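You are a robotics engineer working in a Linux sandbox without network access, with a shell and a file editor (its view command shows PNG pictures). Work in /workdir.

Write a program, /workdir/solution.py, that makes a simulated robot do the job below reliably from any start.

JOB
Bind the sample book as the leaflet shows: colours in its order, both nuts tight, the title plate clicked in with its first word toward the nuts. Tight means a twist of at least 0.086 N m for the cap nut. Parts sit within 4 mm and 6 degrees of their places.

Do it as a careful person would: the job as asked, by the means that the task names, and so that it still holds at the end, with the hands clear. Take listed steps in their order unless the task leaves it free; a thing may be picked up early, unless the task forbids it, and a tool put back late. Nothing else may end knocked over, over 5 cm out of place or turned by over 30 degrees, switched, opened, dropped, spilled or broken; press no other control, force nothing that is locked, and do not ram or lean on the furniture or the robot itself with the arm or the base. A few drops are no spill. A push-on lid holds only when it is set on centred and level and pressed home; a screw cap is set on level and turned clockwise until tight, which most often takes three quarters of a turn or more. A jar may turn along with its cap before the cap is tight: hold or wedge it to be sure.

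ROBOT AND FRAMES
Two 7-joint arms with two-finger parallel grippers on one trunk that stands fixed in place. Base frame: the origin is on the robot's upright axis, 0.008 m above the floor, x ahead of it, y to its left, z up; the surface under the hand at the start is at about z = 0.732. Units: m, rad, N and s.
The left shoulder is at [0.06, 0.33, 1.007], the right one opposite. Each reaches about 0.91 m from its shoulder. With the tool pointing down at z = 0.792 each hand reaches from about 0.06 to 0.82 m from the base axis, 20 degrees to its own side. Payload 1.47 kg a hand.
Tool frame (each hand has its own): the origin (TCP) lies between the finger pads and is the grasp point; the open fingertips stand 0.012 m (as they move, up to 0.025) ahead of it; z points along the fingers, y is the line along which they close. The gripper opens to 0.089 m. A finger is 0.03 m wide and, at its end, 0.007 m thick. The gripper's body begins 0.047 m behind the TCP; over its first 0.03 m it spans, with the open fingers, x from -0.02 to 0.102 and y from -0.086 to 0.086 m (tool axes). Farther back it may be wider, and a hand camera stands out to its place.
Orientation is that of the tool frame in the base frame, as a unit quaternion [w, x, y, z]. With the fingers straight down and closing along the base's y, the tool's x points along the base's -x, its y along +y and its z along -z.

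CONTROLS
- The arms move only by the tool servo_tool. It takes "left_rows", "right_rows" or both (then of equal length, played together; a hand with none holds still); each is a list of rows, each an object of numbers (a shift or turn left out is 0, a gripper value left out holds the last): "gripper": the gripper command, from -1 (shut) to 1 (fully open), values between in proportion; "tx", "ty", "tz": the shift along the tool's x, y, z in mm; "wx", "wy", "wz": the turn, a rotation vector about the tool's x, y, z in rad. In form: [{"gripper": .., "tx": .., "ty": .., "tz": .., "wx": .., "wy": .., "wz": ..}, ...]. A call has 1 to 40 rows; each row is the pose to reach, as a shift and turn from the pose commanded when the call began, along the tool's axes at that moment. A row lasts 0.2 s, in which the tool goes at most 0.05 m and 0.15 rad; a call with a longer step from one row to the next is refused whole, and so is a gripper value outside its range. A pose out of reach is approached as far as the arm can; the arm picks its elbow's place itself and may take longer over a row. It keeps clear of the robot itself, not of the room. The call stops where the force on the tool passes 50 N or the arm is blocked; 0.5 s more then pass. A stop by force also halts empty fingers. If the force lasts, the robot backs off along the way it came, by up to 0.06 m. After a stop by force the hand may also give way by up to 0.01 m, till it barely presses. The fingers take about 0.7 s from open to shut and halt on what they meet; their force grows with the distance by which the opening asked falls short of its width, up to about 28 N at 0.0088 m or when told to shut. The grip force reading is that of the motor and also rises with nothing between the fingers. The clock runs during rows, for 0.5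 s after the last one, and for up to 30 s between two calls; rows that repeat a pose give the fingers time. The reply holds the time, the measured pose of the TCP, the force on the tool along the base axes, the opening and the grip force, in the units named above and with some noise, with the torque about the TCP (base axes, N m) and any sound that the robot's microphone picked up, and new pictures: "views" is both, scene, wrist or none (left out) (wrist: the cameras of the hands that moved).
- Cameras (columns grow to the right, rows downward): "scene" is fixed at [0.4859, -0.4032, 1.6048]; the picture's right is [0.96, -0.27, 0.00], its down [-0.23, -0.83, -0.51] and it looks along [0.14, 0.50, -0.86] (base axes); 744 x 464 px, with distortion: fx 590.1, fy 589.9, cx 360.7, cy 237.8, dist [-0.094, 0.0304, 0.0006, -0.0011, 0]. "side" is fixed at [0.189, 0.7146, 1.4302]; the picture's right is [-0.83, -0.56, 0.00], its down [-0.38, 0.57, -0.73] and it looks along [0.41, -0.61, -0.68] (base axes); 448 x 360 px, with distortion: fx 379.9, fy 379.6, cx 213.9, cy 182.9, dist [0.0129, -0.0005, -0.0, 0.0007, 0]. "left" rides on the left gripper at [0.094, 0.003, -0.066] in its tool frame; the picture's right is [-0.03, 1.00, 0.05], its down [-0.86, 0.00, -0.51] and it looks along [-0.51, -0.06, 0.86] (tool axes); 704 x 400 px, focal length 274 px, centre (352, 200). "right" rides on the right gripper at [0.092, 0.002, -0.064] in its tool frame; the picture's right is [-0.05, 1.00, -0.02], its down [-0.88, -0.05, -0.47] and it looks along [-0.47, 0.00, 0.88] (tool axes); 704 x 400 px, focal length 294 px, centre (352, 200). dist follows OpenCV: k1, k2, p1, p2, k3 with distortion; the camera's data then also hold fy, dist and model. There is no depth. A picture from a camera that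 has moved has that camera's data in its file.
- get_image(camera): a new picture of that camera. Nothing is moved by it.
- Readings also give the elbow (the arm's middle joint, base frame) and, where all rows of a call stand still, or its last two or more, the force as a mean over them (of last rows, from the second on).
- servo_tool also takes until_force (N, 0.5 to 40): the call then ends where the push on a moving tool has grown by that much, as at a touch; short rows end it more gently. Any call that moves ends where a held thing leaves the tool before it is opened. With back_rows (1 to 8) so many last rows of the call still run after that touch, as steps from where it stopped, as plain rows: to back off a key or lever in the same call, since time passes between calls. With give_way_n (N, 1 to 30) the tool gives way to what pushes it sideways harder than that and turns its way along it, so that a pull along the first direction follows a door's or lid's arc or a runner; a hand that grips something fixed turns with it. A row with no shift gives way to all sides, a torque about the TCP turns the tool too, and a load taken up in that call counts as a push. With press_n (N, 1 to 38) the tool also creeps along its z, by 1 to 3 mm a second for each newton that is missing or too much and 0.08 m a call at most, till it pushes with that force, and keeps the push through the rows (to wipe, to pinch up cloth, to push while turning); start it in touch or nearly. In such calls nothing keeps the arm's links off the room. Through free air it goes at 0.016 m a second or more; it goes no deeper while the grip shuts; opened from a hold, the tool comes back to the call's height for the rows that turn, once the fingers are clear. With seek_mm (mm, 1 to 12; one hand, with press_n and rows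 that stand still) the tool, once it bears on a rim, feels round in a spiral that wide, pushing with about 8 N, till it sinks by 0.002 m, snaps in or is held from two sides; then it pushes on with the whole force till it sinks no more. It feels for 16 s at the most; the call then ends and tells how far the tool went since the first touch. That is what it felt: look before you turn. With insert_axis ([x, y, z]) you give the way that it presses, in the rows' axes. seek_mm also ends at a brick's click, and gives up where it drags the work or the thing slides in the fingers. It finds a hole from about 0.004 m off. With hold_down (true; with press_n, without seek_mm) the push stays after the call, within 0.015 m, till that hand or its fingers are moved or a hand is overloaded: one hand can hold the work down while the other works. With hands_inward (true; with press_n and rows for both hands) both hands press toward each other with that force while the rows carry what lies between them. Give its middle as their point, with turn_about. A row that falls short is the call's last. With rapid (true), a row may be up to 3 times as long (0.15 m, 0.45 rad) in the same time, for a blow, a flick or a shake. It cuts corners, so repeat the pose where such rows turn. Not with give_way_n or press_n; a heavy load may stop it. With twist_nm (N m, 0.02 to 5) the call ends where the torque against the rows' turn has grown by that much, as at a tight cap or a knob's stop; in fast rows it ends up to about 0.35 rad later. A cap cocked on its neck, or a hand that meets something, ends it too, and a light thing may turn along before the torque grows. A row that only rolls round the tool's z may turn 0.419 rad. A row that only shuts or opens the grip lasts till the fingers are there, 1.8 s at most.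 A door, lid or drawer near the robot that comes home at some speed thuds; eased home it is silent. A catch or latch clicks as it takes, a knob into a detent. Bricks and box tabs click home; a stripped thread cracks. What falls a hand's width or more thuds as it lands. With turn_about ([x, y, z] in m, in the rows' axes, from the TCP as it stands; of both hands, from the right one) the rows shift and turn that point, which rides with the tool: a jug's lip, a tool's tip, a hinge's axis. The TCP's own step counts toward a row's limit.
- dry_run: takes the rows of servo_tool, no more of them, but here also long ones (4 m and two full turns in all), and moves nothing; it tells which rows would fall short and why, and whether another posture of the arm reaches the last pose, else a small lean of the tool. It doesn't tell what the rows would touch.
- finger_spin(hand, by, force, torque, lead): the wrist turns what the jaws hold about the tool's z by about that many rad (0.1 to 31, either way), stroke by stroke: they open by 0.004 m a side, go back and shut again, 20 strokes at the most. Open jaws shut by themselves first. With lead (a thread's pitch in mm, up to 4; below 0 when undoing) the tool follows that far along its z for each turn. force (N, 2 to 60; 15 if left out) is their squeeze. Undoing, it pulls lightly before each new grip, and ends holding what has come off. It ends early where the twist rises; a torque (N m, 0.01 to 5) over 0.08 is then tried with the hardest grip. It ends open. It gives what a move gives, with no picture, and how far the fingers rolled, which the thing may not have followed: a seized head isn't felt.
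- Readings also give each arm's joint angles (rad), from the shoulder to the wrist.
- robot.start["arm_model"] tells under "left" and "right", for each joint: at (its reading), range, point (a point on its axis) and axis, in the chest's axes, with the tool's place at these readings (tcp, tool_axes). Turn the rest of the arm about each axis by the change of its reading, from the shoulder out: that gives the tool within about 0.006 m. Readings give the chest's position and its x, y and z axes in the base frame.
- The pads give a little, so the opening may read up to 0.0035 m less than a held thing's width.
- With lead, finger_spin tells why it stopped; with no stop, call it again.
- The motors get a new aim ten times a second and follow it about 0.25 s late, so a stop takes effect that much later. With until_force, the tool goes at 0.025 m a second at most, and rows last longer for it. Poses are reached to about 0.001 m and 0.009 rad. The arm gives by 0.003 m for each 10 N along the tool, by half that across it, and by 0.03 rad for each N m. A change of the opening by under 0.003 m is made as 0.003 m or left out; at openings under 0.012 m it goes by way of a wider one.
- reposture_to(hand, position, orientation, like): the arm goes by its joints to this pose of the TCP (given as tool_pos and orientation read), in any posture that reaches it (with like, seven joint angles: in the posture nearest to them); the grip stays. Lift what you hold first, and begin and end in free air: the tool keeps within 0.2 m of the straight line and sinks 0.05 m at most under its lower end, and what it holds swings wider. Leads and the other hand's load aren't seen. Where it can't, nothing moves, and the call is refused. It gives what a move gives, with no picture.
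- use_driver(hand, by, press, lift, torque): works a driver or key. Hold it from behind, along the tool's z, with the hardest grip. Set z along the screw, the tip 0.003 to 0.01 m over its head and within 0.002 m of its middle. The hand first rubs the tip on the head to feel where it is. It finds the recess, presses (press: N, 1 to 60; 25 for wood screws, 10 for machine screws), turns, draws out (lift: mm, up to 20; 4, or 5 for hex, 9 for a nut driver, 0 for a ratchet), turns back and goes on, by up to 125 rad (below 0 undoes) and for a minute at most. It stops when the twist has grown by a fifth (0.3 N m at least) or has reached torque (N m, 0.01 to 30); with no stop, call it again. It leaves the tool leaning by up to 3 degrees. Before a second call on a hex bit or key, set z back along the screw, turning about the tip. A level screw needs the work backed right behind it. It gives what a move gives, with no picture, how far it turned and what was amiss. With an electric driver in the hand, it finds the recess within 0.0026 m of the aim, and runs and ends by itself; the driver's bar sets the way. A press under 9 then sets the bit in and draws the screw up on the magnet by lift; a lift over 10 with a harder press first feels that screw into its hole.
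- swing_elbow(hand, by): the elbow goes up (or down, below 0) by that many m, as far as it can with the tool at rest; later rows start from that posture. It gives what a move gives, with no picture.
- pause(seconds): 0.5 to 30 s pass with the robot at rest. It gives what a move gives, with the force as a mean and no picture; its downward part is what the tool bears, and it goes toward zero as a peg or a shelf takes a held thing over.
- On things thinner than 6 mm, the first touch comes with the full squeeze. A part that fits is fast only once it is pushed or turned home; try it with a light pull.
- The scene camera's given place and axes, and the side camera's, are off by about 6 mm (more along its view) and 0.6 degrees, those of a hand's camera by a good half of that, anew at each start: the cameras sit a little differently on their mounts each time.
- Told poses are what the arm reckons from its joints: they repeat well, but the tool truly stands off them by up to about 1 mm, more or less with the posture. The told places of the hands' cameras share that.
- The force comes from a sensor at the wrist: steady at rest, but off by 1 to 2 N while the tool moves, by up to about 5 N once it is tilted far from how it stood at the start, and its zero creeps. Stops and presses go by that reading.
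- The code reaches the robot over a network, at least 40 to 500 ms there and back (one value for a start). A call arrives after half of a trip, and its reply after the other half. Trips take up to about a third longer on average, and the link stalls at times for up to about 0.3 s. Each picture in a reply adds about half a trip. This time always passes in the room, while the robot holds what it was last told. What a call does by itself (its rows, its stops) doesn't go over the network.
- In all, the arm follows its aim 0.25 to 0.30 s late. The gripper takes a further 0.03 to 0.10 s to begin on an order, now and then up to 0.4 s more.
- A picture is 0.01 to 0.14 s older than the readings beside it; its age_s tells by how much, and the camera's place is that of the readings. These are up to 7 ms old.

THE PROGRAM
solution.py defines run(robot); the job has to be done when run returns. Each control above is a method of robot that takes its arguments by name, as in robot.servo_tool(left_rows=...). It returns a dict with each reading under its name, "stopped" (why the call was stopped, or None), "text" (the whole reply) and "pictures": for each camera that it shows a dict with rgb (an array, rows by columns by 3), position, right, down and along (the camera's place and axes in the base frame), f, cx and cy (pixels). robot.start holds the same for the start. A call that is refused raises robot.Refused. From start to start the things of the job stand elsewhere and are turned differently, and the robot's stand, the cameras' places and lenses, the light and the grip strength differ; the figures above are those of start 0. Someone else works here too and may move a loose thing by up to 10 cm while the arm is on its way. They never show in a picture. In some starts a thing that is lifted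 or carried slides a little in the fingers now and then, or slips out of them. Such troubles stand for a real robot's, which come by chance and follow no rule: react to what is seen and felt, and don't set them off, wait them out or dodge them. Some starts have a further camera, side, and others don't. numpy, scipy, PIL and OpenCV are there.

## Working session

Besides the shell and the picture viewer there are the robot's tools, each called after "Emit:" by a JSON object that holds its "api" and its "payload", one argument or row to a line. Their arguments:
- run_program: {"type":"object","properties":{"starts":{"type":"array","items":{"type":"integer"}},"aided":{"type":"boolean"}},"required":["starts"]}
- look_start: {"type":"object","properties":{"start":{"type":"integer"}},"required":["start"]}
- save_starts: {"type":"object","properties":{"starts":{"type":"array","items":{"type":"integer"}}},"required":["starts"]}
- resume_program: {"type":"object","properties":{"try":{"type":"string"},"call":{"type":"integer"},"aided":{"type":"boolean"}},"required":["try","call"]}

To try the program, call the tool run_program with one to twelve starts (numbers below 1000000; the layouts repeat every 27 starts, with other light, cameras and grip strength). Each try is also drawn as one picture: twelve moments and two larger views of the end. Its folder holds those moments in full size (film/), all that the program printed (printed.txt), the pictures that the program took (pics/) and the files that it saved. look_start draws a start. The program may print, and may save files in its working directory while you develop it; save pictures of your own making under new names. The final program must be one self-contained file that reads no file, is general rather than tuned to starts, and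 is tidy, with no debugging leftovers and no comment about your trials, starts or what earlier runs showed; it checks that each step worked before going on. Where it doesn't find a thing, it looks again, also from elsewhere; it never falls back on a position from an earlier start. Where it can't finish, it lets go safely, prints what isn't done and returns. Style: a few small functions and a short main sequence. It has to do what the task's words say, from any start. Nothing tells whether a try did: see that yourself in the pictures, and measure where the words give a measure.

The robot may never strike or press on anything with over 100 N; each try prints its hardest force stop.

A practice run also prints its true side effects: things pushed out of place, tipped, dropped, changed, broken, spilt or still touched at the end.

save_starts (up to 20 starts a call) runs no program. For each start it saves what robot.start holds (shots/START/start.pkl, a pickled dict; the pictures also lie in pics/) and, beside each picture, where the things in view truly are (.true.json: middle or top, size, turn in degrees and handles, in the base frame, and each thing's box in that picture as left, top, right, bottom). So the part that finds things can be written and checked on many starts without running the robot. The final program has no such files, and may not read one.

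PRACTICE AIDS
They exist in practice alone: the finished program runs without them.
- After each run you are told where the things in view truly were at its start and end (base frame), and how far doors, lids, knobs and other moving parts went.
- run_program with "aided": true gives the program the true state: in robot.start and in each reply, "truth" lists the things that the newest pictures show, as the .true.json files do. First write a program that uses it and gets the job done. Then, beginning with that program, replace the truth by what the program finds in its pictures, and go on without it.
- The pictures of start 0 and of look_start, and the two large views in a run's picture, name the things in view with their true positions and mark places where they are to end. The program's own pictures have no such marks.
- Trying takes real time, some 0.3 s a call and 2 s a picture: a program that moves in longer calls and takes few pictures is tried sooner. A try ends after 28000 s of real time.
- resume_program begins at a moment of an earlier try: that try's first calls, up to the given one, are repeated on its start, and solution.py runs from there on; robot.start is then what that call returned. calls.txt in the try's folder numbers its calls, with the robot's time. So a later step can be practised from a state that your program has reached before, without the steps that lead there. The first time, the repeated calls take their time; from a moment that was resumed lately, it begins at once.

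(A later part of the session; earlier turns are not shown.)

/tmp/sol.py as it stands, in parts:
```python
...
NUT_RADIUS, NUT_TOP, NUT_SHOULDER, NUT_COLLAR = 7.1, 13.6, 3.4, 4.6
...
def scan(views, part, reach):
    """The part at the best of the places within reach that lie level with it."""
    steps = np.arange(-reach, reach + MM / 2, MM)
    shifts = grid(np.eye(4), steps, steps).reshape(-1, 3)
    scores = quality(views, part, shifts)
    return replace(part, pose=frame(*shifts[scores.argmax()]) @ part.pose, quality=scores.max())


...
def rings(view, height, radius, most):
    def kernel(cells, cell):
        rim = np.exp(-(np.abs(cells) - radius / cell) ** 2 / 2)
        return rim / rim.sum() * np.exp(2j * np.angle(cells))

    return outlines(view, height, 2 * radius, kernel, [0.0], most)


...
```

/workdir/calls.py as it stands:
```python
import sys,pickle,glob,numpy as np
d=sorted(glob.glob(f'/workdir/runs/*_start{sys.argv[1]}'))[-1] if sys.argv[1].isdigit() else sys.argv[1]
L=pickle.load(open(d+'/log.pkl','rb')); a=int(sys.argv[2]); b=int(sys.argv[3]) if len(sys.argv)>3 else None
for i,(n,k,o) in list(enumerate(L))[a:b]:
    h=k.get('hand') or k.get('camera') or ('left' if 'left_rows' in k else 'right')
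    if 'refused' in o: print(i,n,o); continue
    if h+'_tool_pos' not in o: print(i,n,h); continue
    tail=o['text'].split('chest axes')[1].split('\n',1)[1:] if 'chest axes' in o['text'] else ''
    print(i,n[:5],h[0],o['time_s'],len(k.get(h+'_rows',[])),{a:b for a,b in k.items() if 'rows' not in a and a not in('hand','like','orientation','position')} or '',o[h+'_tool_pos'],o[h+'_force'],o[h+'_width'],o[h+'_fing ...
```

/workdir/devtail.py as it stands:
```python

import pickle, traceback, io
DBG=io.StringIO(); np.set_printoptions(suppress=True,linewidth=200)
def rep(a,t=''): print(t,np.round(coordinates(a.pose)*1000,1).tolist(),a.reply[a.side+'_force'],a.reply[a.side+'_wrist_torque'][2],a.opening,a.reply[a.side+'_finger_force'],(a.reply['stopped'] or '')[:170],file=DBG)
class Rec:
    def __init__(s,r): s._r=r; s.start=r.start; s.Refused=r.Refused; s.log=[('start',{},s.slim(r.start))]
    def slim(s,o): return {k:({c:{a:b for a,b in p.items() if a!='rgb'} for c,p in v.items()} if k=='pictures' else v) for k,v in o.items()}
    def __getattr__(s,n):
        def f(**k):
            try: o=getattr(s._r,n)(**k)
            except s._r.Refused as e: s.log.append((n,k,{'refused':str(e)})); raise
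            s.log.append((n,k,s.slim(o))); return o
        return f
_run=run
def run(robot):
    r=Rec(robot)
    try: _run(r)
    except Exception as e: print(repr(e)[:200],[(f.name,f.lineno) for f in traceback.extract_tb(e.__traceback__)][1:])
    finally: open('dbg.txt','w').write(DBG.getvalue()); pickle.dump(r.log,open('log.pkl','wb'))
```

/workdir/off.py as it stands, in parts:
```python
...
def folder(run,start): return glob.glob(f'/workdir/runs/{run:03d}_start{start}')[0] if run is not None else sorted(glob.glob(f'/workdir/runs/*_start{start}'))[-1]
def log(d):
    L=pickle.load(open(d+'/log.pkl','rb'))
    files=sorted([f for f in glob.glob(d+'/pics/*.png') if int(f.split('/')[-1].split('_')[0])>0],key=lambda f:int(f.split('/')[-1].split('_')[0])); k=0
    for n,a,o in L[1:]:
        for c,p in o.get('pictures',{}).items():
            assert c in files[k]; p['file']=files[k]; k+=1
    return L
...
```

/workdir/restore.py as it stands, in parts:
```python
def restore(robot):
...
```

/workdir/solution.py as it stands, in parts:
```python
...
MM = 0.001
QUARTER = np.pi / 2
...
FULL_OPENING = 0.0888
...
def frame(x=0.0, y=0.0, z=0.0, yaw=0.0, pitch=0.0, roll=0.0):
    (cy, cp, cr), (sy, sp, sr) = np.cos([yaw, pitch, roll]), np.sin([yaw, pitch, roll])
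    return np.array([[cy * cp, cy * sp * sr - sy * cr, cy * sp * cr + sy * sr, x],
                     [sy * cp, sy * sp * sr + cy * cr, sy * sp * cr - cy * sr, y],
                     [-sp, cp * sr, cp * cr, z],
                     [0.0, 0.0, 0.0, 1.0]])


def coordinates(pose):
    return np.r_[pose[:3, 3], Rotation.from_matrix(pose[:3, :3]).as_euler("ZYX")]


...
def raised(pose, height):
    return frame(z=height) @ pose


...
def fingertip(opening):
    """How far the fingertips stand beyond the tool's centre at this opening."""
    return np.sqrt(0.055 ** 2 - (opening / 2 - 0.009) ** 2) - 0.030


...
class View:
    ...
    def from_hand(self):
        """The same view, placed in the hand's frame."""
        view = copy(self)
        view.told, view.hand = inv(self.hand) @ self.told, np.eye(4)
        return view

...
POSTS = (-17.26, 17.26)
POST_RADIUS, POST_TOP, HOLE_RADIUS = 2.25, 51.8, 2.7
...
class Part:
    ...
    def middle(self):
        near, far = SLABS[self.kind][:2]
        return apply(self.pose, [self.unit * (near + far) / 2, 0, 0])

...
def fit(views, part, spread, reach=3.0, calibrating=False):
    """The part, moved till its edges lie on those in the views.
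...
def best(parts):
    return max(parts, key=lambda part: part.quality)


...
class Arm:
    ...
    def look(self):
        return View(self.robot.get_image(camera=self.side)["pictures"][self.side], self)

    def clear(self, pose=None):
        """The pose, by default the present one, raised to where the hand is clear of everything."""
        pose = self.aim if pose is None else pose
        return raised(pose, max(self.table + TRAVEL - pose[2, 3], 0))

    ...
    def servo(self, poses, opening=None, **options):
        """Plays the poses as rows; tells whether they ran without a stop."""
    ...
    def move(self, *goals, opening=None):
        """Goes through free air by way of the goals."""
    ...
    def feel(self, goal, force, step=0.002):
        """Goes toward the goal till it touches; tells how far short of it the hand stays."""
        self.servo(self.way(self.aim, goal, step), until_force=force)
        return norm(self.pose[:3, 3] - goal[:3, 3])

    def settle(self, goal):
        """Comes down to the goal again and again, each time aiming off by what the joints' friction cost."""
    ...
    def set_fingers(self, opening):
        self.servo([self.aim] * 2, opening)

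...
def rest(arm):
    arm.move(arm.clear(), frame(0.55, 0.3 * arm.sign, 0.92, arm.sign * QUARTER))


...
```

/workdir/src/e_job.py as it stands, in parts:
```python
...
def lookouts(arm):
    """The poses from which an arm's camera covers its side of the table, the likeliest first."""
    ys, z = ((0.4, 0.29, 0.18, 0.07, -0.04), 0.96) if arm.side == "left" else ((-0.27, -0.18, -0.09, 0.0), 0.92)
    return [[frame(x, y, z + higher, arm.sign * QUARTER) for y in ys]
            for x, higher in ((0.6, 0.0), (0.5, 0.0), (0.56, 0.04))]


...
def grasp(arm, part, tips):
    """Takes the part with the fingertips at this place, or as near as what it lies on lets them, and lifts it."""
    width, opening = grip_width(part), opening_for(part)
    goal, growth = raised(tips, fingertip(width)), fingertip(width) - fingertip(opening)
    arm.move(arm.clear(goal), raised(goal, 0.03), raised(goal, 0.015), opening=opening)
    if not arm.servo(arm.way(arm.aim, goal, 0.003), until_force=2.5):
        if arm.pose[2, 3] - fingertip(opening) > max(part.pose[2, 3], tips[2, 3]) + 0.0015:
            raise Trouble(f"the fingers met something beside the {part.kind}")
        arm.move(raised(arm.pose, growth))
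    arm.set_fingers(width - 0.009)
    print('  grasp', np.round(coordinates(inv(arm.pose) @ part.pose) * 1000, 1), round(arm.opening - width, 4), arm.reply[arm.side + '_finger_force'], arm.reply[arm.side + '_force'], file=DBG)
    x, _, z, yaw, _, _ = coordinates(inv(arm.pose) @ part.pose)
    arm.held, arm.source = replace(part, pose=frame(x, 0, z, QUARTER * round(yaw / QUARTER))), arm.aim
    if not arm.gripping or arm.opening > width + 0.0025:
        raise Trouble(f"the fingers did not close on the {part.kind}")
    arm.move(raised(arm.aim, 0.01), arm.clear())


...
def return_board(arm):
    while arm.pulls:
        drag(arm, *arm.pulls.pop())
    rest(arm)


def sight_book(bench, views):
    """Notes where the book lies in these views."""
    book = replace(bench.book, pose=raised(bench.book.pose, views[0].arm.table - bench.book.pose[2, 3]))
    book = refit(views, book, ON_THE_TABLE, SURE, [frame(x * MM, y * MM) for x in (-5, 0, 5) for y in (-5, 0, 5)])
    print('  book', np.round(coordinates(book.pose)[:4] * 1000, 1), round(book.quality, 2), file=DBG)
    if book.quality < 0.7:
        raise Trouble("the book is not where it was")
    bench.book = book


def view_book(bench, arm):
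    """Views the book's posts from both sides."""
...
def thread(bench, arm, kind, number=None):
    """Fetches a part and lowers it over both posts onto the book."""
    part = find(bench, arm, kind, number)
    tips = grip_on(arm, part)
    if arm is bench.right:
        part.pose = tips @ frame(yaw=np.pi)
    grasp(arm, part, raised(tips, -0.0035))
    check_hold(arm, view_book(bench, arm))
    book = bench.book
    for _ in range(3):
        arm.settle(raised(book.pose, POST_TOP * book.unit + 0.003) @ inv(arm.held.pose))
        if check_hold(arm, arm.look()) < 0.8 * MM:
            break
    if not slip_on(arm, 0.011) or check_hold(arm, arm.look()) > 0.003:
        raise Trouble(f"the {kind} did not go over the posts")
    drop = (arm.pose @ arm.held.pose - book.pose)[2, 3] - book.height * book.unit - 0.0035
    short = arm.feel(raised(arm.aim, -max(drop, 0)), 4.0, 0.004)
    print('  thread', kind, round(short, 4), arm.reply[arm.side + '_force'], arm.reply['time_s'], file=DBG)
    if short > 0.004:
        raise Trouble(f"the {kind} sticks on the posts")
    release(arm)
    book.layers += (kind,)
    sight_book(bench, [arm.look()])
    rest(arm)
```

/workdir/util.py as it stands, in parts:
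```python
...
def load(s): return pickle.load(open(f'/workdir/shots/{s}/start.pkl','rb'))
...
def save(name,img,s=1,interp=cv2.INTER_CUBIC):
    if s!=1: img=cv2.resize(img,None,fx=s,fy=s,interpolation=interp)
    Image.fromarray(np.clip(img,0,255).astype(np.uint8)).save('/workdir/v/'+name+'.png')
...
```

View /workdir/v/a.png

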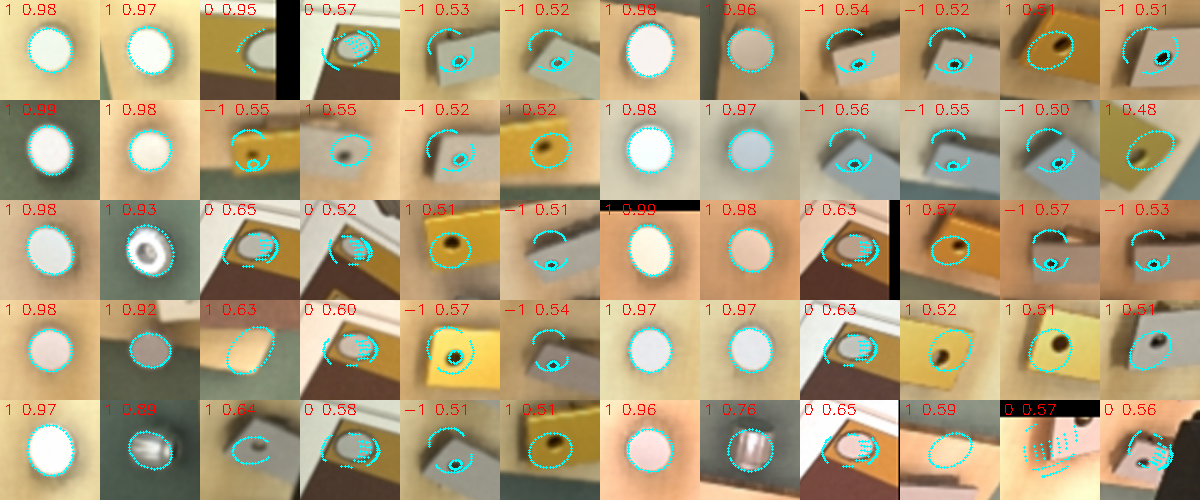

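```bash
cd /workdir && cat > src/f_nuts.py <<'E'


# ---------------------------------------------------------------- nuts and title plate

def inspect_nut(arm, guess):
    """Views a nut from near by."""
    above, views = frame(*guess.middle[:2], arm.table + 0.085, -QUARTER), []
    for aside in (-0.03, 0.03):
        arm.move(*[] if views else [arm.clear(), arm.clear(above)], above @ frame(0.065, aside), opening=FULL_OPENING)
        views.append(arm.look())
    return views
E
python - <<'E'
p='/workdir/src/e_job.py'; s=open(p).read()
s=s.replace('''    arm.set_fingers(width - 0.009)
''','''    for _ in range(3):
        if not arm.gripping:
            arm.set_fingers(width - 0.009)
''')
s=s.replace("if book.quality < 0.7:","if book.quality < 0.3:")
open(p,'w').write(s)
E
cat > t2.py <<'E'

def run(robot):
    bench,left,right=restore(robot); a=right; u=bench.unit
    return_board(right); return_board(left)
    C=[]
    for pose in lookouts(a)[0]:
        a.move(pose,opening=FULL_OPENING); v=a.look()
        C+=[scan([v],Part('nut',raised(m,-NUT_TOP*u),u),0.003) for m in rings(v,a.table+0.017,7.5*u,10)]
    nut=best(C); print(nut.middle,nut.quality,file=DBG)
    views=inspect_nut(a,nut)
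    nut=best(scan(views,replace(nut,pose=raised(nut.pose,z*MM)),0.006) for z in range(-10,12,3))
    nut=fit(views,nut,(3*MM,3*MM,3*MM,0,0,0),2); print(nut.pose[:3,3],nut.quality,file=DBG)
    nut.pose=frame(*nut.pose[:3,3],-QUARTER)
    grasp(a,nut,raised(nut.pose,0.003))
    v=view_book(bench,a)
    h=fit([v.from_hand()],a.held,(2*MM,0.3*MM,0.5*MM,0,0,0)); print(coordinates(h.pose)*1000,h.quality,file=DBG)
    b=bench.book
    a.settle(b.pose@frame(0,POSTS[0]*u,POST_TOP*u+0.003,np.pi+0.5)@inv(a.held.pose)); rep(a,'over'); a.look()
    a.feel(raised(a.aim,-0.012),2.0,0.001); rep(a,'touch'); a.look()
    for k in range(5):
        a.servo([a.aim]*2+[a.aim@frame(yaw=-0.2*j) for j in range(1,5)],press_n=3.0); rep(a,k); print(a.reply['text'][-120:],file=DBG); a.aim=a.pose
    a.look()
E
cat src/*.py restore.py t2.py devtail.py > solution.py
```

```text
(no output)
```

Emit:
{"api": "resume_program", "payload": {
  "try": "019_start1",
  "call": 433
}}

```text
start 1: the program ran to its end; ended at 802 s after 45 calls; force stops 0; side effects: book nut is still touched; picture: runs/020_start1/film.png
truly, at the start (base frame, m): back cover middle [0.58, 0.079, 0.767], turned 142.0 degrees; green sample leaf middle [0.684, 0.254, 0.761], turned 75.0 degrees; spacer middle [0.701, -0.055, 0.76], turned -81.0 degrees; red sample leaf middle [0.548, 0.443, 0.761], turned 61.0 degrees; spacer middle [0.699, -0.103, 0.76], turned -100.0 degrees; blue sample leaf middle [0.708, 0.418, 0.761], turned -93.0 degrees; spacer middle [0.696, -0.147, 0.76], turned -101.0 degrees; yellow sample leaf middle [0.603, 0.263, 0.761], turned -112.0 degrees; spacer middle [0.681, -0.202, 0.76], turned -107.0 degrees; purple sample leaf middle [0.625, 0.429, 0.761], turned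 70.0 degrees; spacer middle [0.785, -0.061, 0.76], turned -96.0 degrees; orange sample leaf middle [0.781, 0.409, 0.761], turned -98.0 degrees; spacer middle [0.781, -0.106, 0.76], turned -65.0 degrees; black sample leaf middle [0.53, 0.273, 0.761], turned 62.0 degrees; spacer middle [0.771, -0.156, 0.76], turned 95.0 degrees; front cover middle [0.766, 0.248, 0.761], turned -106.0 degrees
truly, at the end (base frame, m): back cover middle [0.394, 0.038, 0.767], turned 90.0 degrees; green sample leaf middle [0.395, 0.037, 0.747], turned 90.0 degrees; spacer middle [0.395, -0.015, 0.762], turned -90.0 degrees; red sample leaf middle [0.394, 0.037, 0.752], turned 91.0 degrees; spacer middle [0.395, -0.015, 0.757], turned -89.0 degrees; blue sample leaf middle [0.394, 0.037, 0.756], turned 90.0 degrees; spacer middle [0.394, -0.015, 0.753], turned -90.0 degrees; yellow sample leaf middle [0.394, 0.038, 0.761], turned 90.0 degrees; spacer middle [0.394, -0.015, 0.748], turned -90.0 degrees; purple sample leaf middle [0.395, 0.037, 0.766], turned 90.0 degrees; spacer middle [0.395, -0.015, 0.776], turned -90.0 degrees; orange sample leaf middle [0.394, 0.038, 0.771], turned 90.0 degrees; spacer middle [0.394, -0.015, 0.772], turned -90.0 degrees; black sample leaf middle [0.394, 0.037, 0.775], turned 90.0 degrees; spacer middle [0.394, -0.015, 0.767], turned 90.0 degrees; front cover middle [0.394, 0.039, 0.781], turned 90.0 degrees
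```

```bash
cd /workdir && grep -v -E "settle|chest|^$" runs/020*/dbg.txt | cut -c1-170; python - <<'E'
import glob
from off import *
fs=[p['file'] for n,a,o in log(folder(20,1))[1:] for p in o.get('pictures',{}).values()]
L=lambda f:np.array(Image.open(f).convert('RGB'))
save('a',tile([cv2.resize(L(fs[2])[:,100:650],(400,290))]+[cv2.resize(L(f)[60:350,150:550],(400,290)) for f in fs[6:8]]+[cv2.resize(L(f)[180:325,260:460],(400,290)) for f in fs[8:]],3))
E
```

```text
drag 0.07950000000000002 [-2.  81.3 -0.   0.   2.8  8.5] [-2.2, -0.2, 11.2] None
drag [  1.3  -2.  -10.2   0.   -2.8  -8.5] [0.9, 0.4, 0.4] None
drag 0.027800000000000047 [  1.2 -30.9   0.   -0.    0.   -8.5] [-1.6, -0.2, 11.0] None
drag [-0.5  2.4 -8.2 -0.  -0.   5.7] [0.6, 0.4, -1.6] None
[ 0.58271956 -0.0914527   0.75155923] 0.9632599
[ 0.58338665 -0.08961235  0.7488271 ] 0.9749538
  grasp [ -0.4  -1.7 -29.2   2.8  -5.7  -2.8] 0.0007 25.2 [0.7, 0.2, 1.1]
  book [ 393.5  -13.9  741.4 1593.9] 0.62
[  0.49095057   0.04460108 -29.19128207   0.           0.           0.        ] 0.7098833
over [411.2, -13.9, 826.2, -1049.0, -0.5, 7.2] [0.5, 0.1, 0.8] -0.02 0.0152 25.4 
touch [411.6, -14.1, 819.2, -1049.0, -0.5, 7.2] [0.6, 0.0, 0.6] -0.04 0.0152 25.4 stopped in row 10 (right hand): the force on the tool changed by as much as was asked; t
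0 [411.2, -14.1, 819.1, -1850.2, 2.0, 4.0] [-0.3, -0.5, 3.1] -0.01 0.0152 25.4 
of: [3.665, -2.618]
1 [410.6, -13.6, 819.1, -2648.7, 1.0, 4.4] [-1.0, 1.3, 3.1] -0.01 0.0152 25.4 
 -4.014]
2 [410.9, -13.7, 819.0, 2828.4, 1.7, -2.3] [0.0, 0.3, 2.9] -0.02 0.0152 25.8 
of: [2.094, -4.712]
3 [411.5, -13.5, 818.7, 2028.8, 1.7, -1.1] [0.0, 0.2, 3.7] -0.01 0.0152 25.3 
.92, -5.061]
4 [411.6, -14.3, 818.6, 1228.2, 1.2, -1.6] [0.2, 0.1, 3.7] 0.0 0.0152 25.6 
 -6.283]
```

View /workdir/v/a.png

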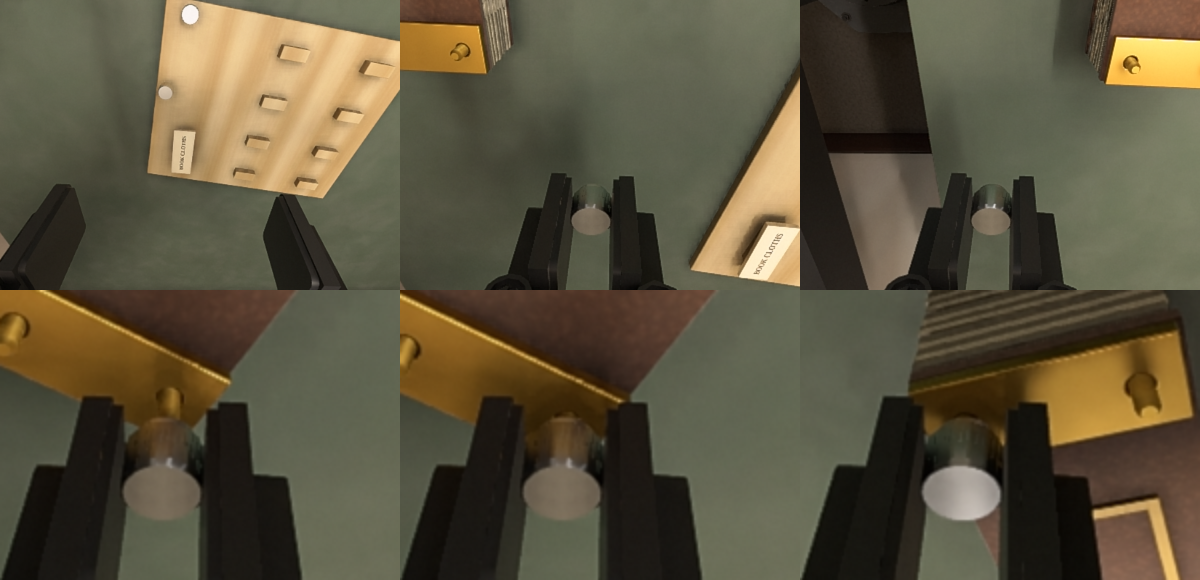

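```bash
cd /workdir && tail -2 runs/020_start1/calls.txt | cut -c1-150; cat > t2.py <<'E'

def run(robot):
    bench,left,right=restore(robot); a=right; u=bench.unit; a.aim=a.pose; left.aim=left.pose
    for k in range(3):
        a.reply=robot.finger_spin(hand='right',by=25,lead=0.8,torque=0.07); rep(a,k); print(a.reply['time_s'],[l for l in a.reply['text'].split('\n') if not l.startswith(('left','right_','chest','time'))],[k for k in a.reply if not k.startswith(('left','right'))],file=DBG); a.aim=a.pose
        a.look()
        if a.reply['stopped']: break
E
cat src/*.py restore.py t2.py devtail.py > solution.py
```

```text
477 802.2 s servo_tool
478 802.3 s get_image
```

Emit:
{"api": "resume_program", "payload": {
  "try": "020_start1",
  "call": 478
}}

```text
start 1: the program ran to its end; ended at 964 s after 6 calls; force stops 0; side effects: the hand isn't clear of book front; picture: runs/021_start1/film.png
truly, at the start (base frame, m): back cover middle [0.58, 0.079, 0.767], turned 142.0 degrees; green sample leaf middle [0.684, 0.254, 0.761], turned 75.0 degrees; spacer middle [0.701, -0.055, 0.76], turned -81.0 degrees; red sample leaf middle [0.548, 0.443, 0.761], turned 61.0 degrees; spacer middle [0.699, -0.103, 0.76], turned -100.0 degrees; blue sample leaf middle [0.708, 0.418, 0.761], turned -93.0 degrees; spacer middle [0.696, -0.147, 0.76], turned -101.0 degrees; yellow sample leaf middle [0.603, 0.263, 0.761], turned -112.0 degrees; spacer middle [0.681, -0.202, 0.76], turned -107.0 degrees; purple sample leaf middle [0.625, 0.429, 0.761], turned 70.0 degrees; spacer middle [0.785, -0.061, 0.76], turned -96.0 degrees; orange sample leaf middle [0.781, 0.409, 0.761], turned -98.0 degrees; spacer middle [0.781, -0.106, 0.76], turned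 -65.0 degrees; black sample leaf middle [0.53, 0.273, 0.761], turned 62.0 degrees; spacer middle [0.771, -0.156, 0.76], turned 95.0 degrees; front cover middle [0.766, 0.248, 0.761], turned -106.0 degrees
truly, at the end (base frame, m): back cover middle [0.457, 0.007, 0.767], turned 5.0 degrees; green sample leaf middle [0.456, 0.007, 0.747], turned 4.0 degrees; spacer middle [0.404, 0.003, 0.762], turned -175.0 degrees; red sample leaf middle [0.456, 0.008, 0.752], turned 5.0 degrees; spacer middle [0.404, 0.003, 0.757], turned -175.0 degrees; blue sample leaf middle [0.456, 0.007, 0.757], turned 4.0 degrees; spacer middle [0.404, 0.003, 0.753], turned -175.0 degrees; yellow sample leaf middle [0.456, 0.008, 0.762], turned 5.0 degrees; spacer middle [0.404, 0.003, 0.748], turned -176.0 degrees; purple sample leaf middle [0.456, 0.007, 0.768], turned 5.0 degrees; orange sample leaf middle [0.456, 0.007, 0.773], turned 5.0 degrees; spacer middle [0.404, 0.003, 0.771], turned -175.0 degrees; black sample leaf middle [0.456, 0.007, 0.778], turned 4.0 degrees; spacer middle [0.404, 0.003, 0.767], turned 5.0 degrees; front cover middle [0.457, 0.006, 0.784], turned 4.0 degrees; spine bar middle [0.404, 0.002, 0.783], turned -176.0 degrees
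```

```bash
cd /workdir && cat runs/021*/dbg.txt
```

```text
0 [408.4, -14.3, 816.5, 1040.0, 11.7, -0.2] [0.3, 0.1, 0.9] -0.02 0.0244 0.0 
870.4 ['fingers rolled: 19.024', 'strokes: 7'] ['stopped', 'text', 'time_s', 'chest position', 'chest axes', 'fingers rolled', 'strokes', 'pictures']
1 [406.9, -14.2, 815.3, 1035.7, 20.1, 9.2] [0.4, 0.1, 0.6] 0.0 0.0244 0.0 
939.6 ['fingers rolled: 18.85', 'strokes: 7'] ['stopped', 'text', 'time_s', 'chest position', 'chest axes', 'fingers rolled', 'strokes', 'pictures']
2 [406.3, -13.1, 815.8, -2292.1, -22.7, -8.1] [0.2, -0.1, 0.9] -0.01 0.0244 0.0 the twist at the wrist rose to the torque asked for
963.6 ['fingers rolled: 1.012', 'strokes: 2', 'stopped: the twist at the wrist rose to the torque asked for'] ['stopped', 'text', 'time_s', 'chest position', 'chest axes', 'fingers rolled', 'strokes', 'pictures']
```

```bash
cd /workdir && cat > t2.py <<'E'

def run(robot):
    bench,left,right=restore(robot); a=right; u=bench.unit; a.aim=a.pose; left.aim=left.pose
    b=frame(0.3945,-0.015,0.7414,QUARTER)
    def tr(t):
        r=robot.get_image(camera='scene'); print(t,[(x['name'][:7],x['centre'],x['yaw'],x['tilt']) for x in r['truth'] if x['name'][:5] in ('front','black','spine','back ') or 'nut' in x['name']],file=DBG)
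    tr('start')
    g=b@frame(0.106,0,0.0398+0.006,QUARTER,0,0.95)@frame(z=fingertip(0))
    left.move(left.clear(g),raised(g,0.015),opening=0.0); rep(left)
    left.feel(raised(g,-0.01),2.0); rep(left)
    left.servo([left.aim]*5,press_n=8.0,hold_down=True); rep(left); left.aim=left.pose
    for k in range(4):
        a.reply=robot.finger_spin(hand='right',by=25,lead=0.8,torque=0.11); rep(a,k); print(a.reply['time_s'],a.reply['fingers rolled'],a.reply['strokes'],a.reply['left_force'],a.reply['right_joint angles'],file=DBG); a.aim=a.pose
        tr(k)
        if a.reply['stopped']: break
    left.servo([raised(left.aim,0.01),raised(left.aim,0.04),raised(left.aim,0.04)]); left.aim=left.pose; tr('released')
    g=b@frame(0.1,-0.045,0.025,QUARTER,0,0.87)@frame(z=fingertip(0))
    left.move(raised(g,0.05),g); rep(left)
    if a.reply['right_joint angles'][6]>1.0: a.servo([a.aim@frame(yaw=0.3*j) for j in range(1,6)])
    a.set_fingers(0.0); a.set_fingers(0.0); rep(a)
    for k in range(8):
        a.servo([a.aim@frame(yaw=-0.04)]*4); print(k,a.reply['right_wrist_torque'],a.reply['right_force'],a.reply['left_force'],file=DBG)
    tr('twisted')
    a.set_fingers(0.03); a.move(a.clear()); left.move(raised(g,0.1)); rest(left); tr('end'); robot.get_image(camera='scene')
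E
cat src/*.py restore.py t2.py devtail.py > solution.py
```

```text
(no output)
```

Emit:
{"api": "resume_program", "payload": {
  "try": "020_start1",
  "call": 478,
  "aided": true
}}

```text
start 1: the program ran to its end; ended at 1010 s after 31 calls; force stops 0; side effects: none; picture: runs/022_start1/film.png
truly, at the start (base frame, m): back cover middle [0.58, 0.079, 0.767], turned 142.0 degrees; green sample leaf middle [0.684, 0.254, 0.761], turned 75.0 degrees; spacer middle [0.701, -0.055, 0.76], turned -81.0 degrees; red sample leaf middle [0.548, 0.443, 0.761], turned 61.0 degrees; spacer middle [0.699, -0.103, 0.76], turned -100.0 degrees; blue sample leaf middle [0.708, 0.418, 0.761], turned -93.0 degrees; spacer middle [0.696, -0.147, 0.76], turned -101.0 degrees; yellow sample leaf middle [0.603, 0.263, 0.761], turned -112.0 degrees; spacer middle [0.681, -0.202, 0.76], turned -107.0 degrees; purple sample leaf middle [0.625, 0.429, 0.761], turned 70.0 degrees; spacer middle [0.785, -0.061, 0.76], turned -96.0 degrees; orange sample leaf middle [0.781, 0.409, 0.761], turned -98.0 degrees; spacer middle [0.781, -0.106, 0.76], turned -65.0 degrees; black sample leaf middle [0.53, 0.273, 0.761], turned 62.0 degrees; spacer middle [0.771, -0.156, 0.76], turned 95.0 degrees; front cover middle [0.766, 0.248, 0.761], turned -106.0 degrees
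truly, at the end (base frame, m): back cover middle [0.395, 0.021, 0.767], turned 85.0 degrees; green sample leaf middle [0.395, 0.02, 0.747], turned 84.0 degrees; spacer middle [0.389, -0.032, 0.762], turned -95.0 degrees; red sample leaf middle [0.394, 0.02, 0.752], turned 85.0 degrees; spacer middle [0.389, -0.032, 0.757], turned -95.0 degrees; blue sample leaf middle [0.395, 0.02, 0.757], turned 84.0 degrees; spacer middle [0.389, -0.032, 0.753], turned -95.0 degrees; yellow sample leaf middle [0.394, 0.02, 0.762], turned 85.0 degrees; spacer middle [0.39, -0.032, 0.748], turned -96.0 degrees; purple sample leaf middle [0.394, 0.02, 0.768], turned 85.0 degrees; orange sample leaf middle [0.394, 0.02, 0.773], turned 85.0 degrees; spacer middle [0.39, -0.032, 0.771], turned -95.0 degrees; black sample leaf middle [0.394, 0.02, 0.778], turned 85.0 degrees; spacer middle [0.39, -0.032, 0.767], turned 85.0 degrees; front cover middle [0.395, 0.021, 0.784], turned 84.0 degrees; spine bar middle [0.39, -0.032, 0.783], turned -96.0 degrees
```

```bash
cd /workdir && cut -c1-260 runs/022*/dbg.txt
```

```text
start [('back co', [0.394, 0.038, 0.767], 90.0, 0), ('black s', [0.394, 0.037, 0.775], 90.0, 0), ('front c', [0.394, 0.039, 0.781], 90.0, 0)]
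 [394.9, 110.7, 816.6, 3138.9, -0.9, 945.2] [0.5, 0.3, -1.0] -0.07 0.0 23.3 
 [394.3, 111.0, 800.0, 3138.9, -0.9, 945.2] [0.8, 0.5, -0.9] -0.09 0.0 22.9 stopped in row 11 (left hand): the force on the tool changed by as much as was asked; the commanded pose now lies on the row's line, as far along as the tool got
 [395.5, 108.1, 799.4, 3139.8, 0.9, 945.2] [-1.3, 5.9, 6.8] -0.14 0.0 22.5 
0 [410.8, -18.9, 815.9, 1058.9, 6.3, 13.0] [0.2, -0.2, 0.9] -0.02 0.0244 0.1 
880.3 19.024 7 [1.1, 3.6, 8.3] [0.77, 0.234, -0.049, 2.224, 0.031, 0.695, 2.782]
0 [('back co', [0.394, 0.035, 0.766], 90.0, 1), ('black s', [0.394, 0.033, 0.776], 90.0, 0), ('front c', [0.395, 0.034, 0.781], 90.0, 0)]
1 [410.5, -20.8, 815.2, 1362.6, -0.1, 12.8] [0.5, 0.1, 1.0] -0.02 0.0244 0.0 
948.5 15.394 7 [1.0, 3.2, 8.5] [0.703, 0.23, 0.016, 2.234, 0.012, 0.686, 2.487]
1 [('back co', [0.394, 0.033, 0.767], 89.0, 0), ('black s', [0.394, 0.031, 0.775], 89.0, 0), ('front c', [0.395, 0.032, 0.78], 89.0, 0)]
2 [409.8, -21.2, 814.5, 2084.4, -7.3, 11.2] [0.3, 0.0, 1.0] -0.02 0.0244 0.1 the twist at the wrist rose to the torque asked for
982.6 2.932 4 [0.3, 2.3, 10.6] [0.616, 0.23, 0.105, 2.236, -0.024, 0.684, 1.796]
2 [('back co', [0.394, 0.032, 0.767], 89.0, 0), ('black s', [0.394, 0.031, 0.776], 89.0, 1), ('front c', [0.394, 0.032, 0.781], 89.0, 1)]
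released [('back co', [0.394, 0.032, 0.767], 89.0, 0), ('black s', [0.394, 0.031, 0.778], 89.0, 3), ('front c', [0.395, 0.032, 0.783], 88.0, 3)]
 [439.9, 103.4, 782.2, 3141.6, 0.0, 873.6] [0.7, 0.1, -1.3] -0.11 0.0 22.8 
 [410.3, -20.7, 814.0, -2698.2, -13.7, -3.1] [0.3, -1.0, 0.7] 0.0 0.0152 28.3 
0 [0.02, 0.03, 0.01] [-0.3, 0.1, 0.8] [0.6, 0.2, -1.3]
1 [0.0, 0.05, 0.01] [0.5, -0.3, 0.7] [0.6, 0.3, -1.2]
2 [0.01, 0.05, 0.01] [0.0, 0.0, 0.6] [0.5, 0.3, -1.3]
3 [-0.01, 0.01, 0.01] [0.0, -0.1, 0.9] [1.2, -0.1, -1.4]
4 [-0.03, 0.02, 0.02] [-0.1, 0.2, 0.7] [1.0, 0.1, -1.4]
5 [0.03, 0.05, 0.1] [-0.4, -0.2, 1.0] [1.1, 0.3, -1.2]
6 [-0.03, 0.03, 0.17] [-0.9, 0.1, 0.8] [2.0, 0.3, -1.2]
7 [0.02, 0.04, 0.16] [-0.5, 0.3, 0.9] [1.9, -0.1, -1.7]
twisted [('back co', [0.395, 0.033, 0.767], 86.0, 0), ('black s', [0.395, 0.032, 0.778], 86.0, 3), ('front c', [0.396, 0.033, 0.784], 86.0, 4)]
end [('back co', [0.395, 0.021, 0.767], 85.0, 0), ('black s', [0.394, 0.02, 0.778], 85.0, 3), ('front c', [0.395, 0.021, 0.784], 84.0, 4)]
```

```bash
cd /workdir && python calls.py runs/022_start1 -9 99 80; ls runs/022_start1/pics | tail -6; python - <<'E'
from off import *
fs=[p['file'] for n,a,o in log(folder(22,1))[1:] for p in o.get('pictures',{}).values()]
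L=lambda f:np.array(Image.open(f).convert('RGB'))
save('a',tile([L(f)[150:450,30:430] for f in (fs[2],fs[-3],fs[-1])],3))
E
```

```text
23 servo r 999.6 4  [0.4096, -0.021, 0.814] [-0.9, 0.1, 0.8] 0.0152 27.8  
24 servo r 1001.0 4  [0.4098, -0.0213, 0.814] [-0.5, 0.3, 0.9] 0.0152 28.0  
25 get_image scene
26 servo r 1002.3 2  [0.4098, -0.0213, 0.814] [0.0, 0.0, 0.8] 0.0304 0.2  
27 servo r 1003.7 4  [0.4099, -0.0215, 0.8566] [0.2, -0.3, 0.9] 0.0304 0.1  
28 servo l 1005.4 5  [0.4397, 0.1037, 0.8825] [0.6, -0.1, -1.3] 0.0 23.0  
29 servo l 1010.0 20  [0.5503, 0.3003, 0.9197] [-0.1, -0.2, -1.3] 0.0 23.2  
30 get_image scene
31 get_image scene
560_scene.json
560_scene.png
565_scene.json
565_scene.png
566_scene.json
566_scene.pngTraceback (most recent call last):
  File "<stdin>", line 2, in <module>
  File "/workdir/off.py", line 15, in log
    assert c in files[k]; p['file']=files[k]; k+=1
           ^^^^^^^^^^^^^
AssertionError
```

View /workdir/v/a.png

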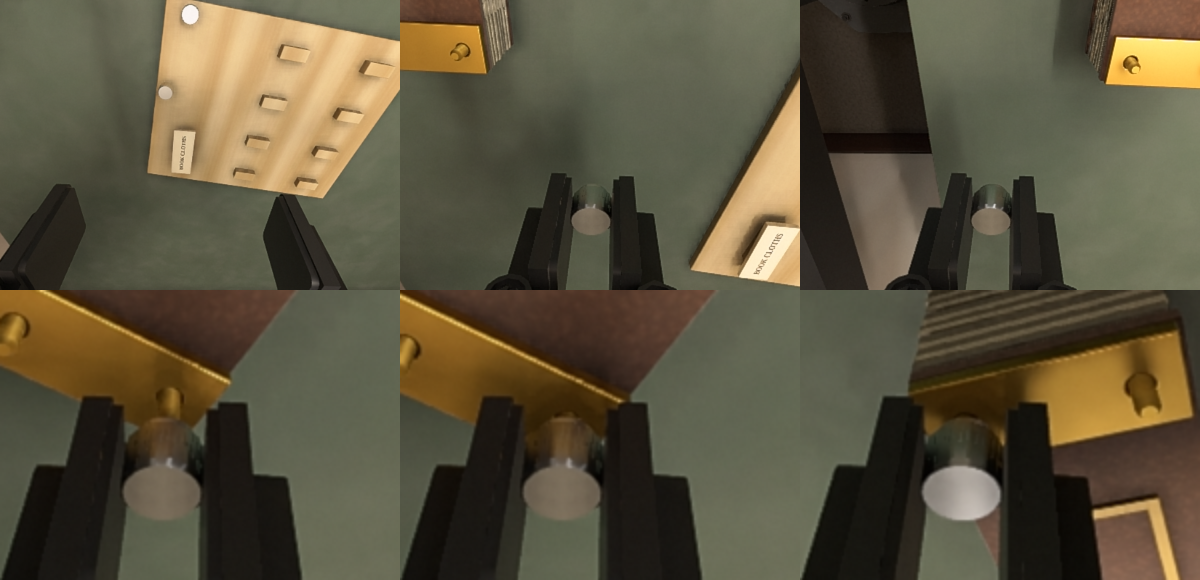

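```bash
cd /workdir && python - <<'E'
s=open('off.py').read()
s=s.replace("    for n,a,o in L[1:]:\n        for c,p in o.get('pictures',{}).items():\n            assert","    files=files[len(files)-sum(len(o.get('pictures',{})) for n,a,o in L[1:]):]\n    for n,a,o in L[1:]:\n        for c,p in o.get('pictures',{}).items():\n            assert",1)
open('off.py','w').write(s)
E
python - <<'E'
from off import *
fs=[p['file'] for n,a,o in log(folder(22,1))[1:] for p in o.get('pictures',{}).values()]
L=lambda f:np.array(Image.open(f).convert('RGB'))
save('a',tile([L(f)[50:350,250:650] for f in (fs[2],fs[-3],fs[-1])],3))
E
```

```text
(no output)
```

View /workdir/v/a.png

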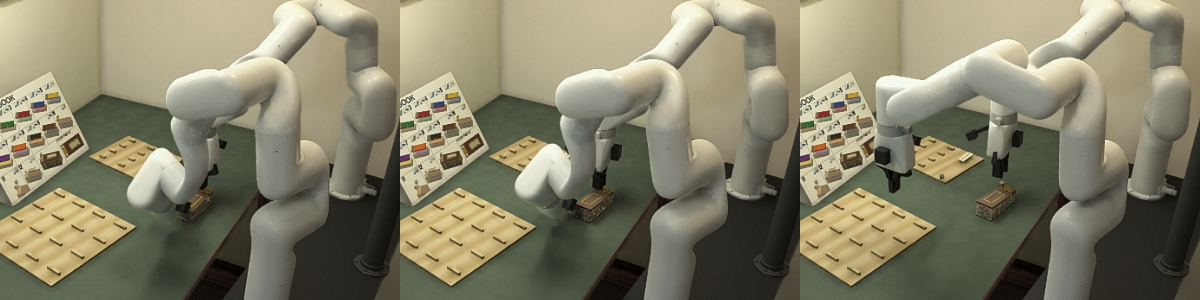

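```bash
cd /workdir && cat > t2.py <<'E'

def run(robot):
    bench,left,right=restore(robot); a=right; u=bench.unit; a.aim=a.pose; left.aim=left.pose
    b=frame(0.3945,-0.015,0.7414,QUARTER)
    def tr(t):
        r=robot.get_image(camera='scene'); print(t,[(x['name'][:7],x['centre'],x['yaw'],x['tilt'],x['foot_top_z']) for x in r['truth'] if x['name'][:5] in ('front',) or 'nut' in x['name']],file=DBG)
    g=b@frame(0.1,-0.044,0.025,QUARTER,0,0.87)@frame(z=fingertip(0))
    left.move(left.clear(g),g,opening=0.0); rep(left)
    for by in (16,11):
        a.reply=robot.finger_spin(hand='right',by=by,lead=0.8,torque=0.11); rep(a); print(a.reply['time_s'],a.reply['fingers rolled'],a.reply['strokes'],a.reply['right_joint angles'][6],file=DBG); a.aim=a.pose
    tr('spun'); ang=0
    for stroke in range(4):
        a.set_fingers(0.024); c=coordinates(a.aim); a.move(frame(*c[:3],-1.1)); z=a.reply['right_wrist_torque'][2]
        a.set_fingers(0.0); a.set_fingers(0.0); T=[]
        for k in range(12):
            a.servo([a.aim@frame(yaw=-0.15)]+[a.aim@frame(z=-0.00004,yaw=-0.3)]*3); T.append(a.reply['right_wrist_torque'][2]); ang+=0.3
            if k%6==5: tr(round(ang,1))
            if T[-1]-z>0.125: break
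        print(z,T,file=DBG); rep(a)
        if T[-1]-z>0.125: break
    tr('twisted')
    a.set_fingers(0.03); a.move(a.clear()); tr('up'); left.move(frame(0.015)@g,frame(0.015,0,0.1)@g); rest(left); tr('end')
E
cat src/*.py restore.py t2.py devtail.py > solution.py
```

```text
(no output)
```

Emit:
{"api": "resume_program", "payload": {
  "try": "020_start1",
  "call": 478,
  "aided": true
}}

```text
start 1: the program ran to its end; ended at 1032 s after 83 calls; force stops 0; side effects: none; picture: runs/023_start1/film.png
truly, at the start (base frame, m): back cover middle [0.58, 0.079, 0.767], turned 142.0 degrees; green sample leaf middle [0.684, 0.254, 0.761], turned 75.0 degrees; spacer middle [0.701, -0.055, 0.76], turned -81.0 degrees; red sample leaf middle [0.548, 0.443, 0.761], turned 61.0 degrees; spacer middle [0.699, -0.103, 0.76], turned -100.0 degrees; blue sample leaf middle [0.708, 0.418, 0.761], turned -93.0 degrees; spacer middle [0.696, -0.147, 0.76], turned -101.0 degrees; yellow sample leaf middle [0.603, 0.263, 0.761], turned -112.0 degrees; spacer middle [0.681, -0.202, 0.76], turned -107.0 degrees; purple sample leaf middle [0.625, 0.429, 0.761], turned 70.0 degrees; spacer middle [0.785, -0.061, 0.76], turned -96.0 degrees; orange sample leaf middle [0.781, 0.409, 0.761], turned -98.0 degrees; spacer middle [0.781, -0.106, 0.76], turned -65.0 degrees; black sample leaf middle [0.53, 0.273, 0.761], turned 62.0 degrees; spacer middle [0.771, -0.156, 0.76], turned 95.0 degrees; front cover middle [0.766, 0.248, 0.761], turned -106.0 degrees
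truly, at the end (base frame, m): back cover middle [0.396, 0.047, 0.767], turned 89.0 degrees; green sample leaf middle [0.396, 0.046, 0.747], turned 89.0 degrees; spacer middle [0.395, -0.006, 0.762], turned -91.0 degrees; red sample leaf middle [0.395, 0.046, 0.752], turned 90.0 degrees; spacer middle [0.395, -0.006, 0.757], turned -91.0 degrees; blue sample leaf middle [0.396, 0.046, 0.757], turned 89.0 degrees; spacer middle [0.395, -0.007, 0.753], turned -90.0 degrees; yellow sample leaf middle [0.395, 0.046, 0.762], turned 89.0 degrees; spacer middle [0.395, -0.006, 0.748], turned -91.0 degrees; purple sample leaf middle [0.395, 0.046, 0.767], turned 90.0 degrees; spacer middle [0.395, -0.006, 0.776], turned -91.0 degrees; orange sample leaf middle [0.395, 0.046, 0.773], turned 89.0 degrees; spacer middle [0.395, -0.006, 0.771], turned -91.0 degrees; black sample leaf middle [0.396, 0.046, 0.778], turned 89.0 degrees; spacer middle [0.395, -0.006, 0.767], turned 89.0 degrees; front cover middle [0.396, 0.047, 0.784], turned 89.0 degrees
```

```bash
cd /workdir && cut -c1-260 runs/023*/dbg.txt
```

```text
 [438.5, 103.2, 782.1, 3140.7, -1.8, 873.6] [0.9, 0.3, -1.1] -0.12 0.0 23.3 
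 [410.6, -15.2, 816.0, -2208.0, 1.8, 0.9] [0.2, -0.2, 0.8] -0.03 0.0244 0.0 
874.3 16.005 7 -0.117
 [411.1, -15.0, 814.3, 2498.7, 8.2, -0.6] [0.2, 0.0, 0.8] -0.01 0.0244 0.1 
913.3 10.996 5 1.424
spun [('front c', [0.395, 0.039, 0.781], 89.0, 0, [0.778, 0.784])]
1.8 [('front c', [0.395, 0.039, 0.781], 88.0, 0, [0.778, 0.784])]
3.6 [('front c', [0.395, 0.039, 0.781], 89.0, 0, [0.778, 0.784])]
-0.01 [-0.03, -0.03, -0.04, -0.04, -0.04, -0.03, -0.05, -0.02, -0.04, -0.04, -0.03, -0.03]
 [411.1, -15.3, 813.9, 1582.1, -1.4, -1.4] [0.0, 0.2, 1.0] -0.03 0.0152 28.0 
5.4 [('front c', [0.395, 0.039, 0.781], 89.0, 0, [0.778, 0.784])]
7.2 [('front c', [0.395, 0.039, 0.783], 89.0, 1, [0.779, 0.787])]
-0.01 [-0.03, -0.03, -0.03, -0.03, -0.04, -0.04, -0.04, -0.03, -0.04, -0.03, -0.01, -0.04]
 [411.7, -14.4, 814.9, 1582.1, -1.4, 4.2] [0.1, -0.3, 1.0] -0.04 0.0152 28.2 
9.0 [('front c', [0.395, 0.039, 0.783], 89.0, 3, [0.777, 0.789])]
10.8 [('front c', [0.395, 0.039, 0.783], 89.0, 3, [0.777, 0.79])]
-0.02 [-0.03, -0.03, -0.04, -0.03, -0.03, -0.03, -0.02, -0.03, -0.01, 0.02, -0.01, 0.03]
 [410.5, -14.9, 814.3, 1586.3, -1.4, -1.4] [-0.6, -0.3, 0.9] 0.03 0.0152 27.6 
12.6 [('front c', [0.394, 0.038, 0.784], 87.0, 3, [0.777, 0.79])]
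14.4 [('front c', [0.396, 0.047, 0.785], 89.0, 4, [0.777, 0.793])]
-0.03 [0.07, 0.04, -0.01, 0.04, 0.05, 0.05, 0.06, 0.08, 0.09, -0.01, -0.01, -0.01]
 [411.8, -15.0, 815.0, 1582.1, -2.8, -0.0] [0.2, -0.7, 0.8] -0.01 0.0156 27.5 
twisted [('front c', [0.396, 0.047, 0.785], 89.0, 4, [0.777, 0.793])]
up [('front c', [0.396, 0.047, 0.784], 89.0, 4, [0.776, 0.792])]
end [('front c', [0.396, 0.047, 0.784], 89.0, 4, [0.776, 0.792])]
```

```bash
cd /workdir && python - <<'E'
import pickle
for r in ('022','023'):
  L=pickle.load(open(f'runs/{r}_start1/log.pkl','rb'))
  for i,(n,k,o) in enumerate(L):
    if 'heard' in o.get('text',''): print(r,i,[l for l in o['text'].split('\n') if 'heard' in l],[k for k in o if 'hear' in k or 'sound' in k])
for i,(n,k,o) in list(enumerate(L))[52:80]:
    if 'right_rows' in k: print(i,o['time_s'],o['right_tool_pos'],o['right_joint angles'][6],o['right_wrist_torque'],o['right_force'],o['right_width'],o['right_finger_force'],o['left_force'])
print(L[76][2]['text'][:1500])
E
```

```text
52 986.7 [0.4112, -0.015, 0.8145] 0.846 [-0.04, 0.03, -0.02] [0.1, 0.2, 0.8] 0.0152 27.5 [1.0, 0.2, -0.8]
53 988.1 [0.4112, -0.015, 0.8144] 1.14 [0.01, 0.02, -0.03] [0.0, 0.1, 0.6] 0.0152 28.1 [1.3, 0.2, -0.6]
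54 989.5 [0.4111, -0.0149, 0.8144] 1.428 [0.01, 0.02, -0.01] [-0.1, 0.1, 0.8] 0.0152 27.8 [1.0, 0.3, -0.9]
55 990.9 [0.411, -0.0149, 0.8144] 1.717 [0.02, 0.02, 0.02] [0.0, 0.0, 0.8] 0.0152 27.6 [1.1, 0.3, -1.1]
56 992.4 [0.4108, -0.0149, 0.8144] 2.007 [0.03, 0.03, -0.01] [-0.2, -0.3, 0.8] 0.0152 28.3 [1.2, 0.2, -1.1]
57 993.8 [0.4105, -0.0149, 0.8143] 2.297 [0.02, 0.03, 0.03] [-0.6, -0.3, 0.9] 0.0152 27.6 [1.4, 0.3, -1.3]
59 995.1 [0.4108, -0.015, 0.8144] 2.304 [0.02, 0.03, -0.01] [0.2, -0.2, 0.7] 0.0244 0.1 [0.8, 0.4, -1.1]
60 1001.1 [0.4107, -0.0151, 0.8145] -1.164 [0.01, 0.04, -0.03] [0.3, -0.1, 0.7] 0.0244 0.0 [0.6, 0.2, -0.9]
61 1002.4 [0.4107, -0.015, 0.8145] -1.164 [0.04, 0.06, -0.01] [0.5, -0.3, 0.8] 0.0152 28.1 [0.5, 0.2, -0.9]
62 1003.4 [0.4107, -0.015, 0.8145] -1.164 [0.02, 0.05, -0.02] [0.6, -0.1, 0.6] 0.0152 28.5 [0.6, 0.2, -1.0]
63 1004.9 [0.4114, -0.0153, 0.8144] -0.881 [0.04, 0.03, 0.07] [-0.2, -0.6, 0.8] 0.0152 27.9 [1.4, 1.0, -2.3]
64 1006.3 [0.4109, -0.0154, 0.8144] -0.6 [0.01, 0.09, 0.04] [-0.6, -0.2, 0.7] 0.0152 27.9 [1.4, 0.8, -1.8]
65 1007.7 [0.4107, -0.015, 0.8143] -0.311 [0.06, 0.08, -0.01] [0.3, 0.5, 0.7] 0.0152 28.0 [1.0, 0.2, -1.8]
66 1009.1 [0.4103, -0.0148, 0.8143] -0.017 [0.03, 0.15, 0.04] [-1.0, 0.4, 1.1] 0.0152 28.3 [1.6, 0.6, -2.2]
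67 1010.6 [0.4106, -0.0151, 0.8142] 0.269 [0.0, 0.08, 0.05] [-0.4, 0.0, 0.8] 0.0152 27.8 [1.5, 0.5, -1.8]
68 1012.0 [0.4115, -0.015, 0.8142] 0.56 [-0.01, 0.04, 0.05] [-0.2, -0.1, 0.9] 0.0156 28.3 [1.1, 0.3, -2.1]
70 1013.7 [0.411, -0.0153, 0.8143] 0.845 [0.01, 0.01, 0.06] [-0.5, -0.7, 0.8] 0.0152 27.9 [1.4, 1.2, -2.1]
71 1015.1 [0.4112, -0.0162, 0.8141] 1.129 [-0.08, 0.07, 0.08] [-0.7, -3.1, 1.7] 0.0156 28.3 [1.6, 2.6, -2.6]
72 1016.5 [0.4109, -0.0173, 0.814] 1.424 [-0.12, 0.11, 0.09] [-1.4, -4.5, 2.3] 0.0152 28.4 [1.9, 4.3, -2.5]
73 1018.0 [0.411, -0.0148, 0.8141] 1.719 [-0.01, 0.03, -0.01] [-0.2, -0.6, 0.9] 0.0152 27.8 [0.4, -0.1, -1.2]
74 1020.1 [0.4112, -0.015, 0.8144] 2.016 [-0.06, 0.02, -0.01] [0.3, -0.4, 1.0] 0.0152 28.0 [0.4, 0.1, -1.3]
75 1021.6 [0.4118, -0.015, 0.815] 2.297 [0.05, 0.03, -0.01] [0.2, -0.7, 0.8] 0.0156 27.5 [0.5, -0.1, -1.5]
78 1023.2 [0.4116, -0.015, 0.8149] 2.297 [0.01, 0.02, -0.02] [0.2, -0.1, 0.7] 0.0296 0.0 [0.5, 0.0, -1.4]
79 1025.4 [0.4113, -0.0155, 0.8581] 2.293 [0.02, 0.03, -0.02] [0.1, -0.2, 0.8] 0.0296 0.0 [0.5, 0.0, -1.4]
taken
```

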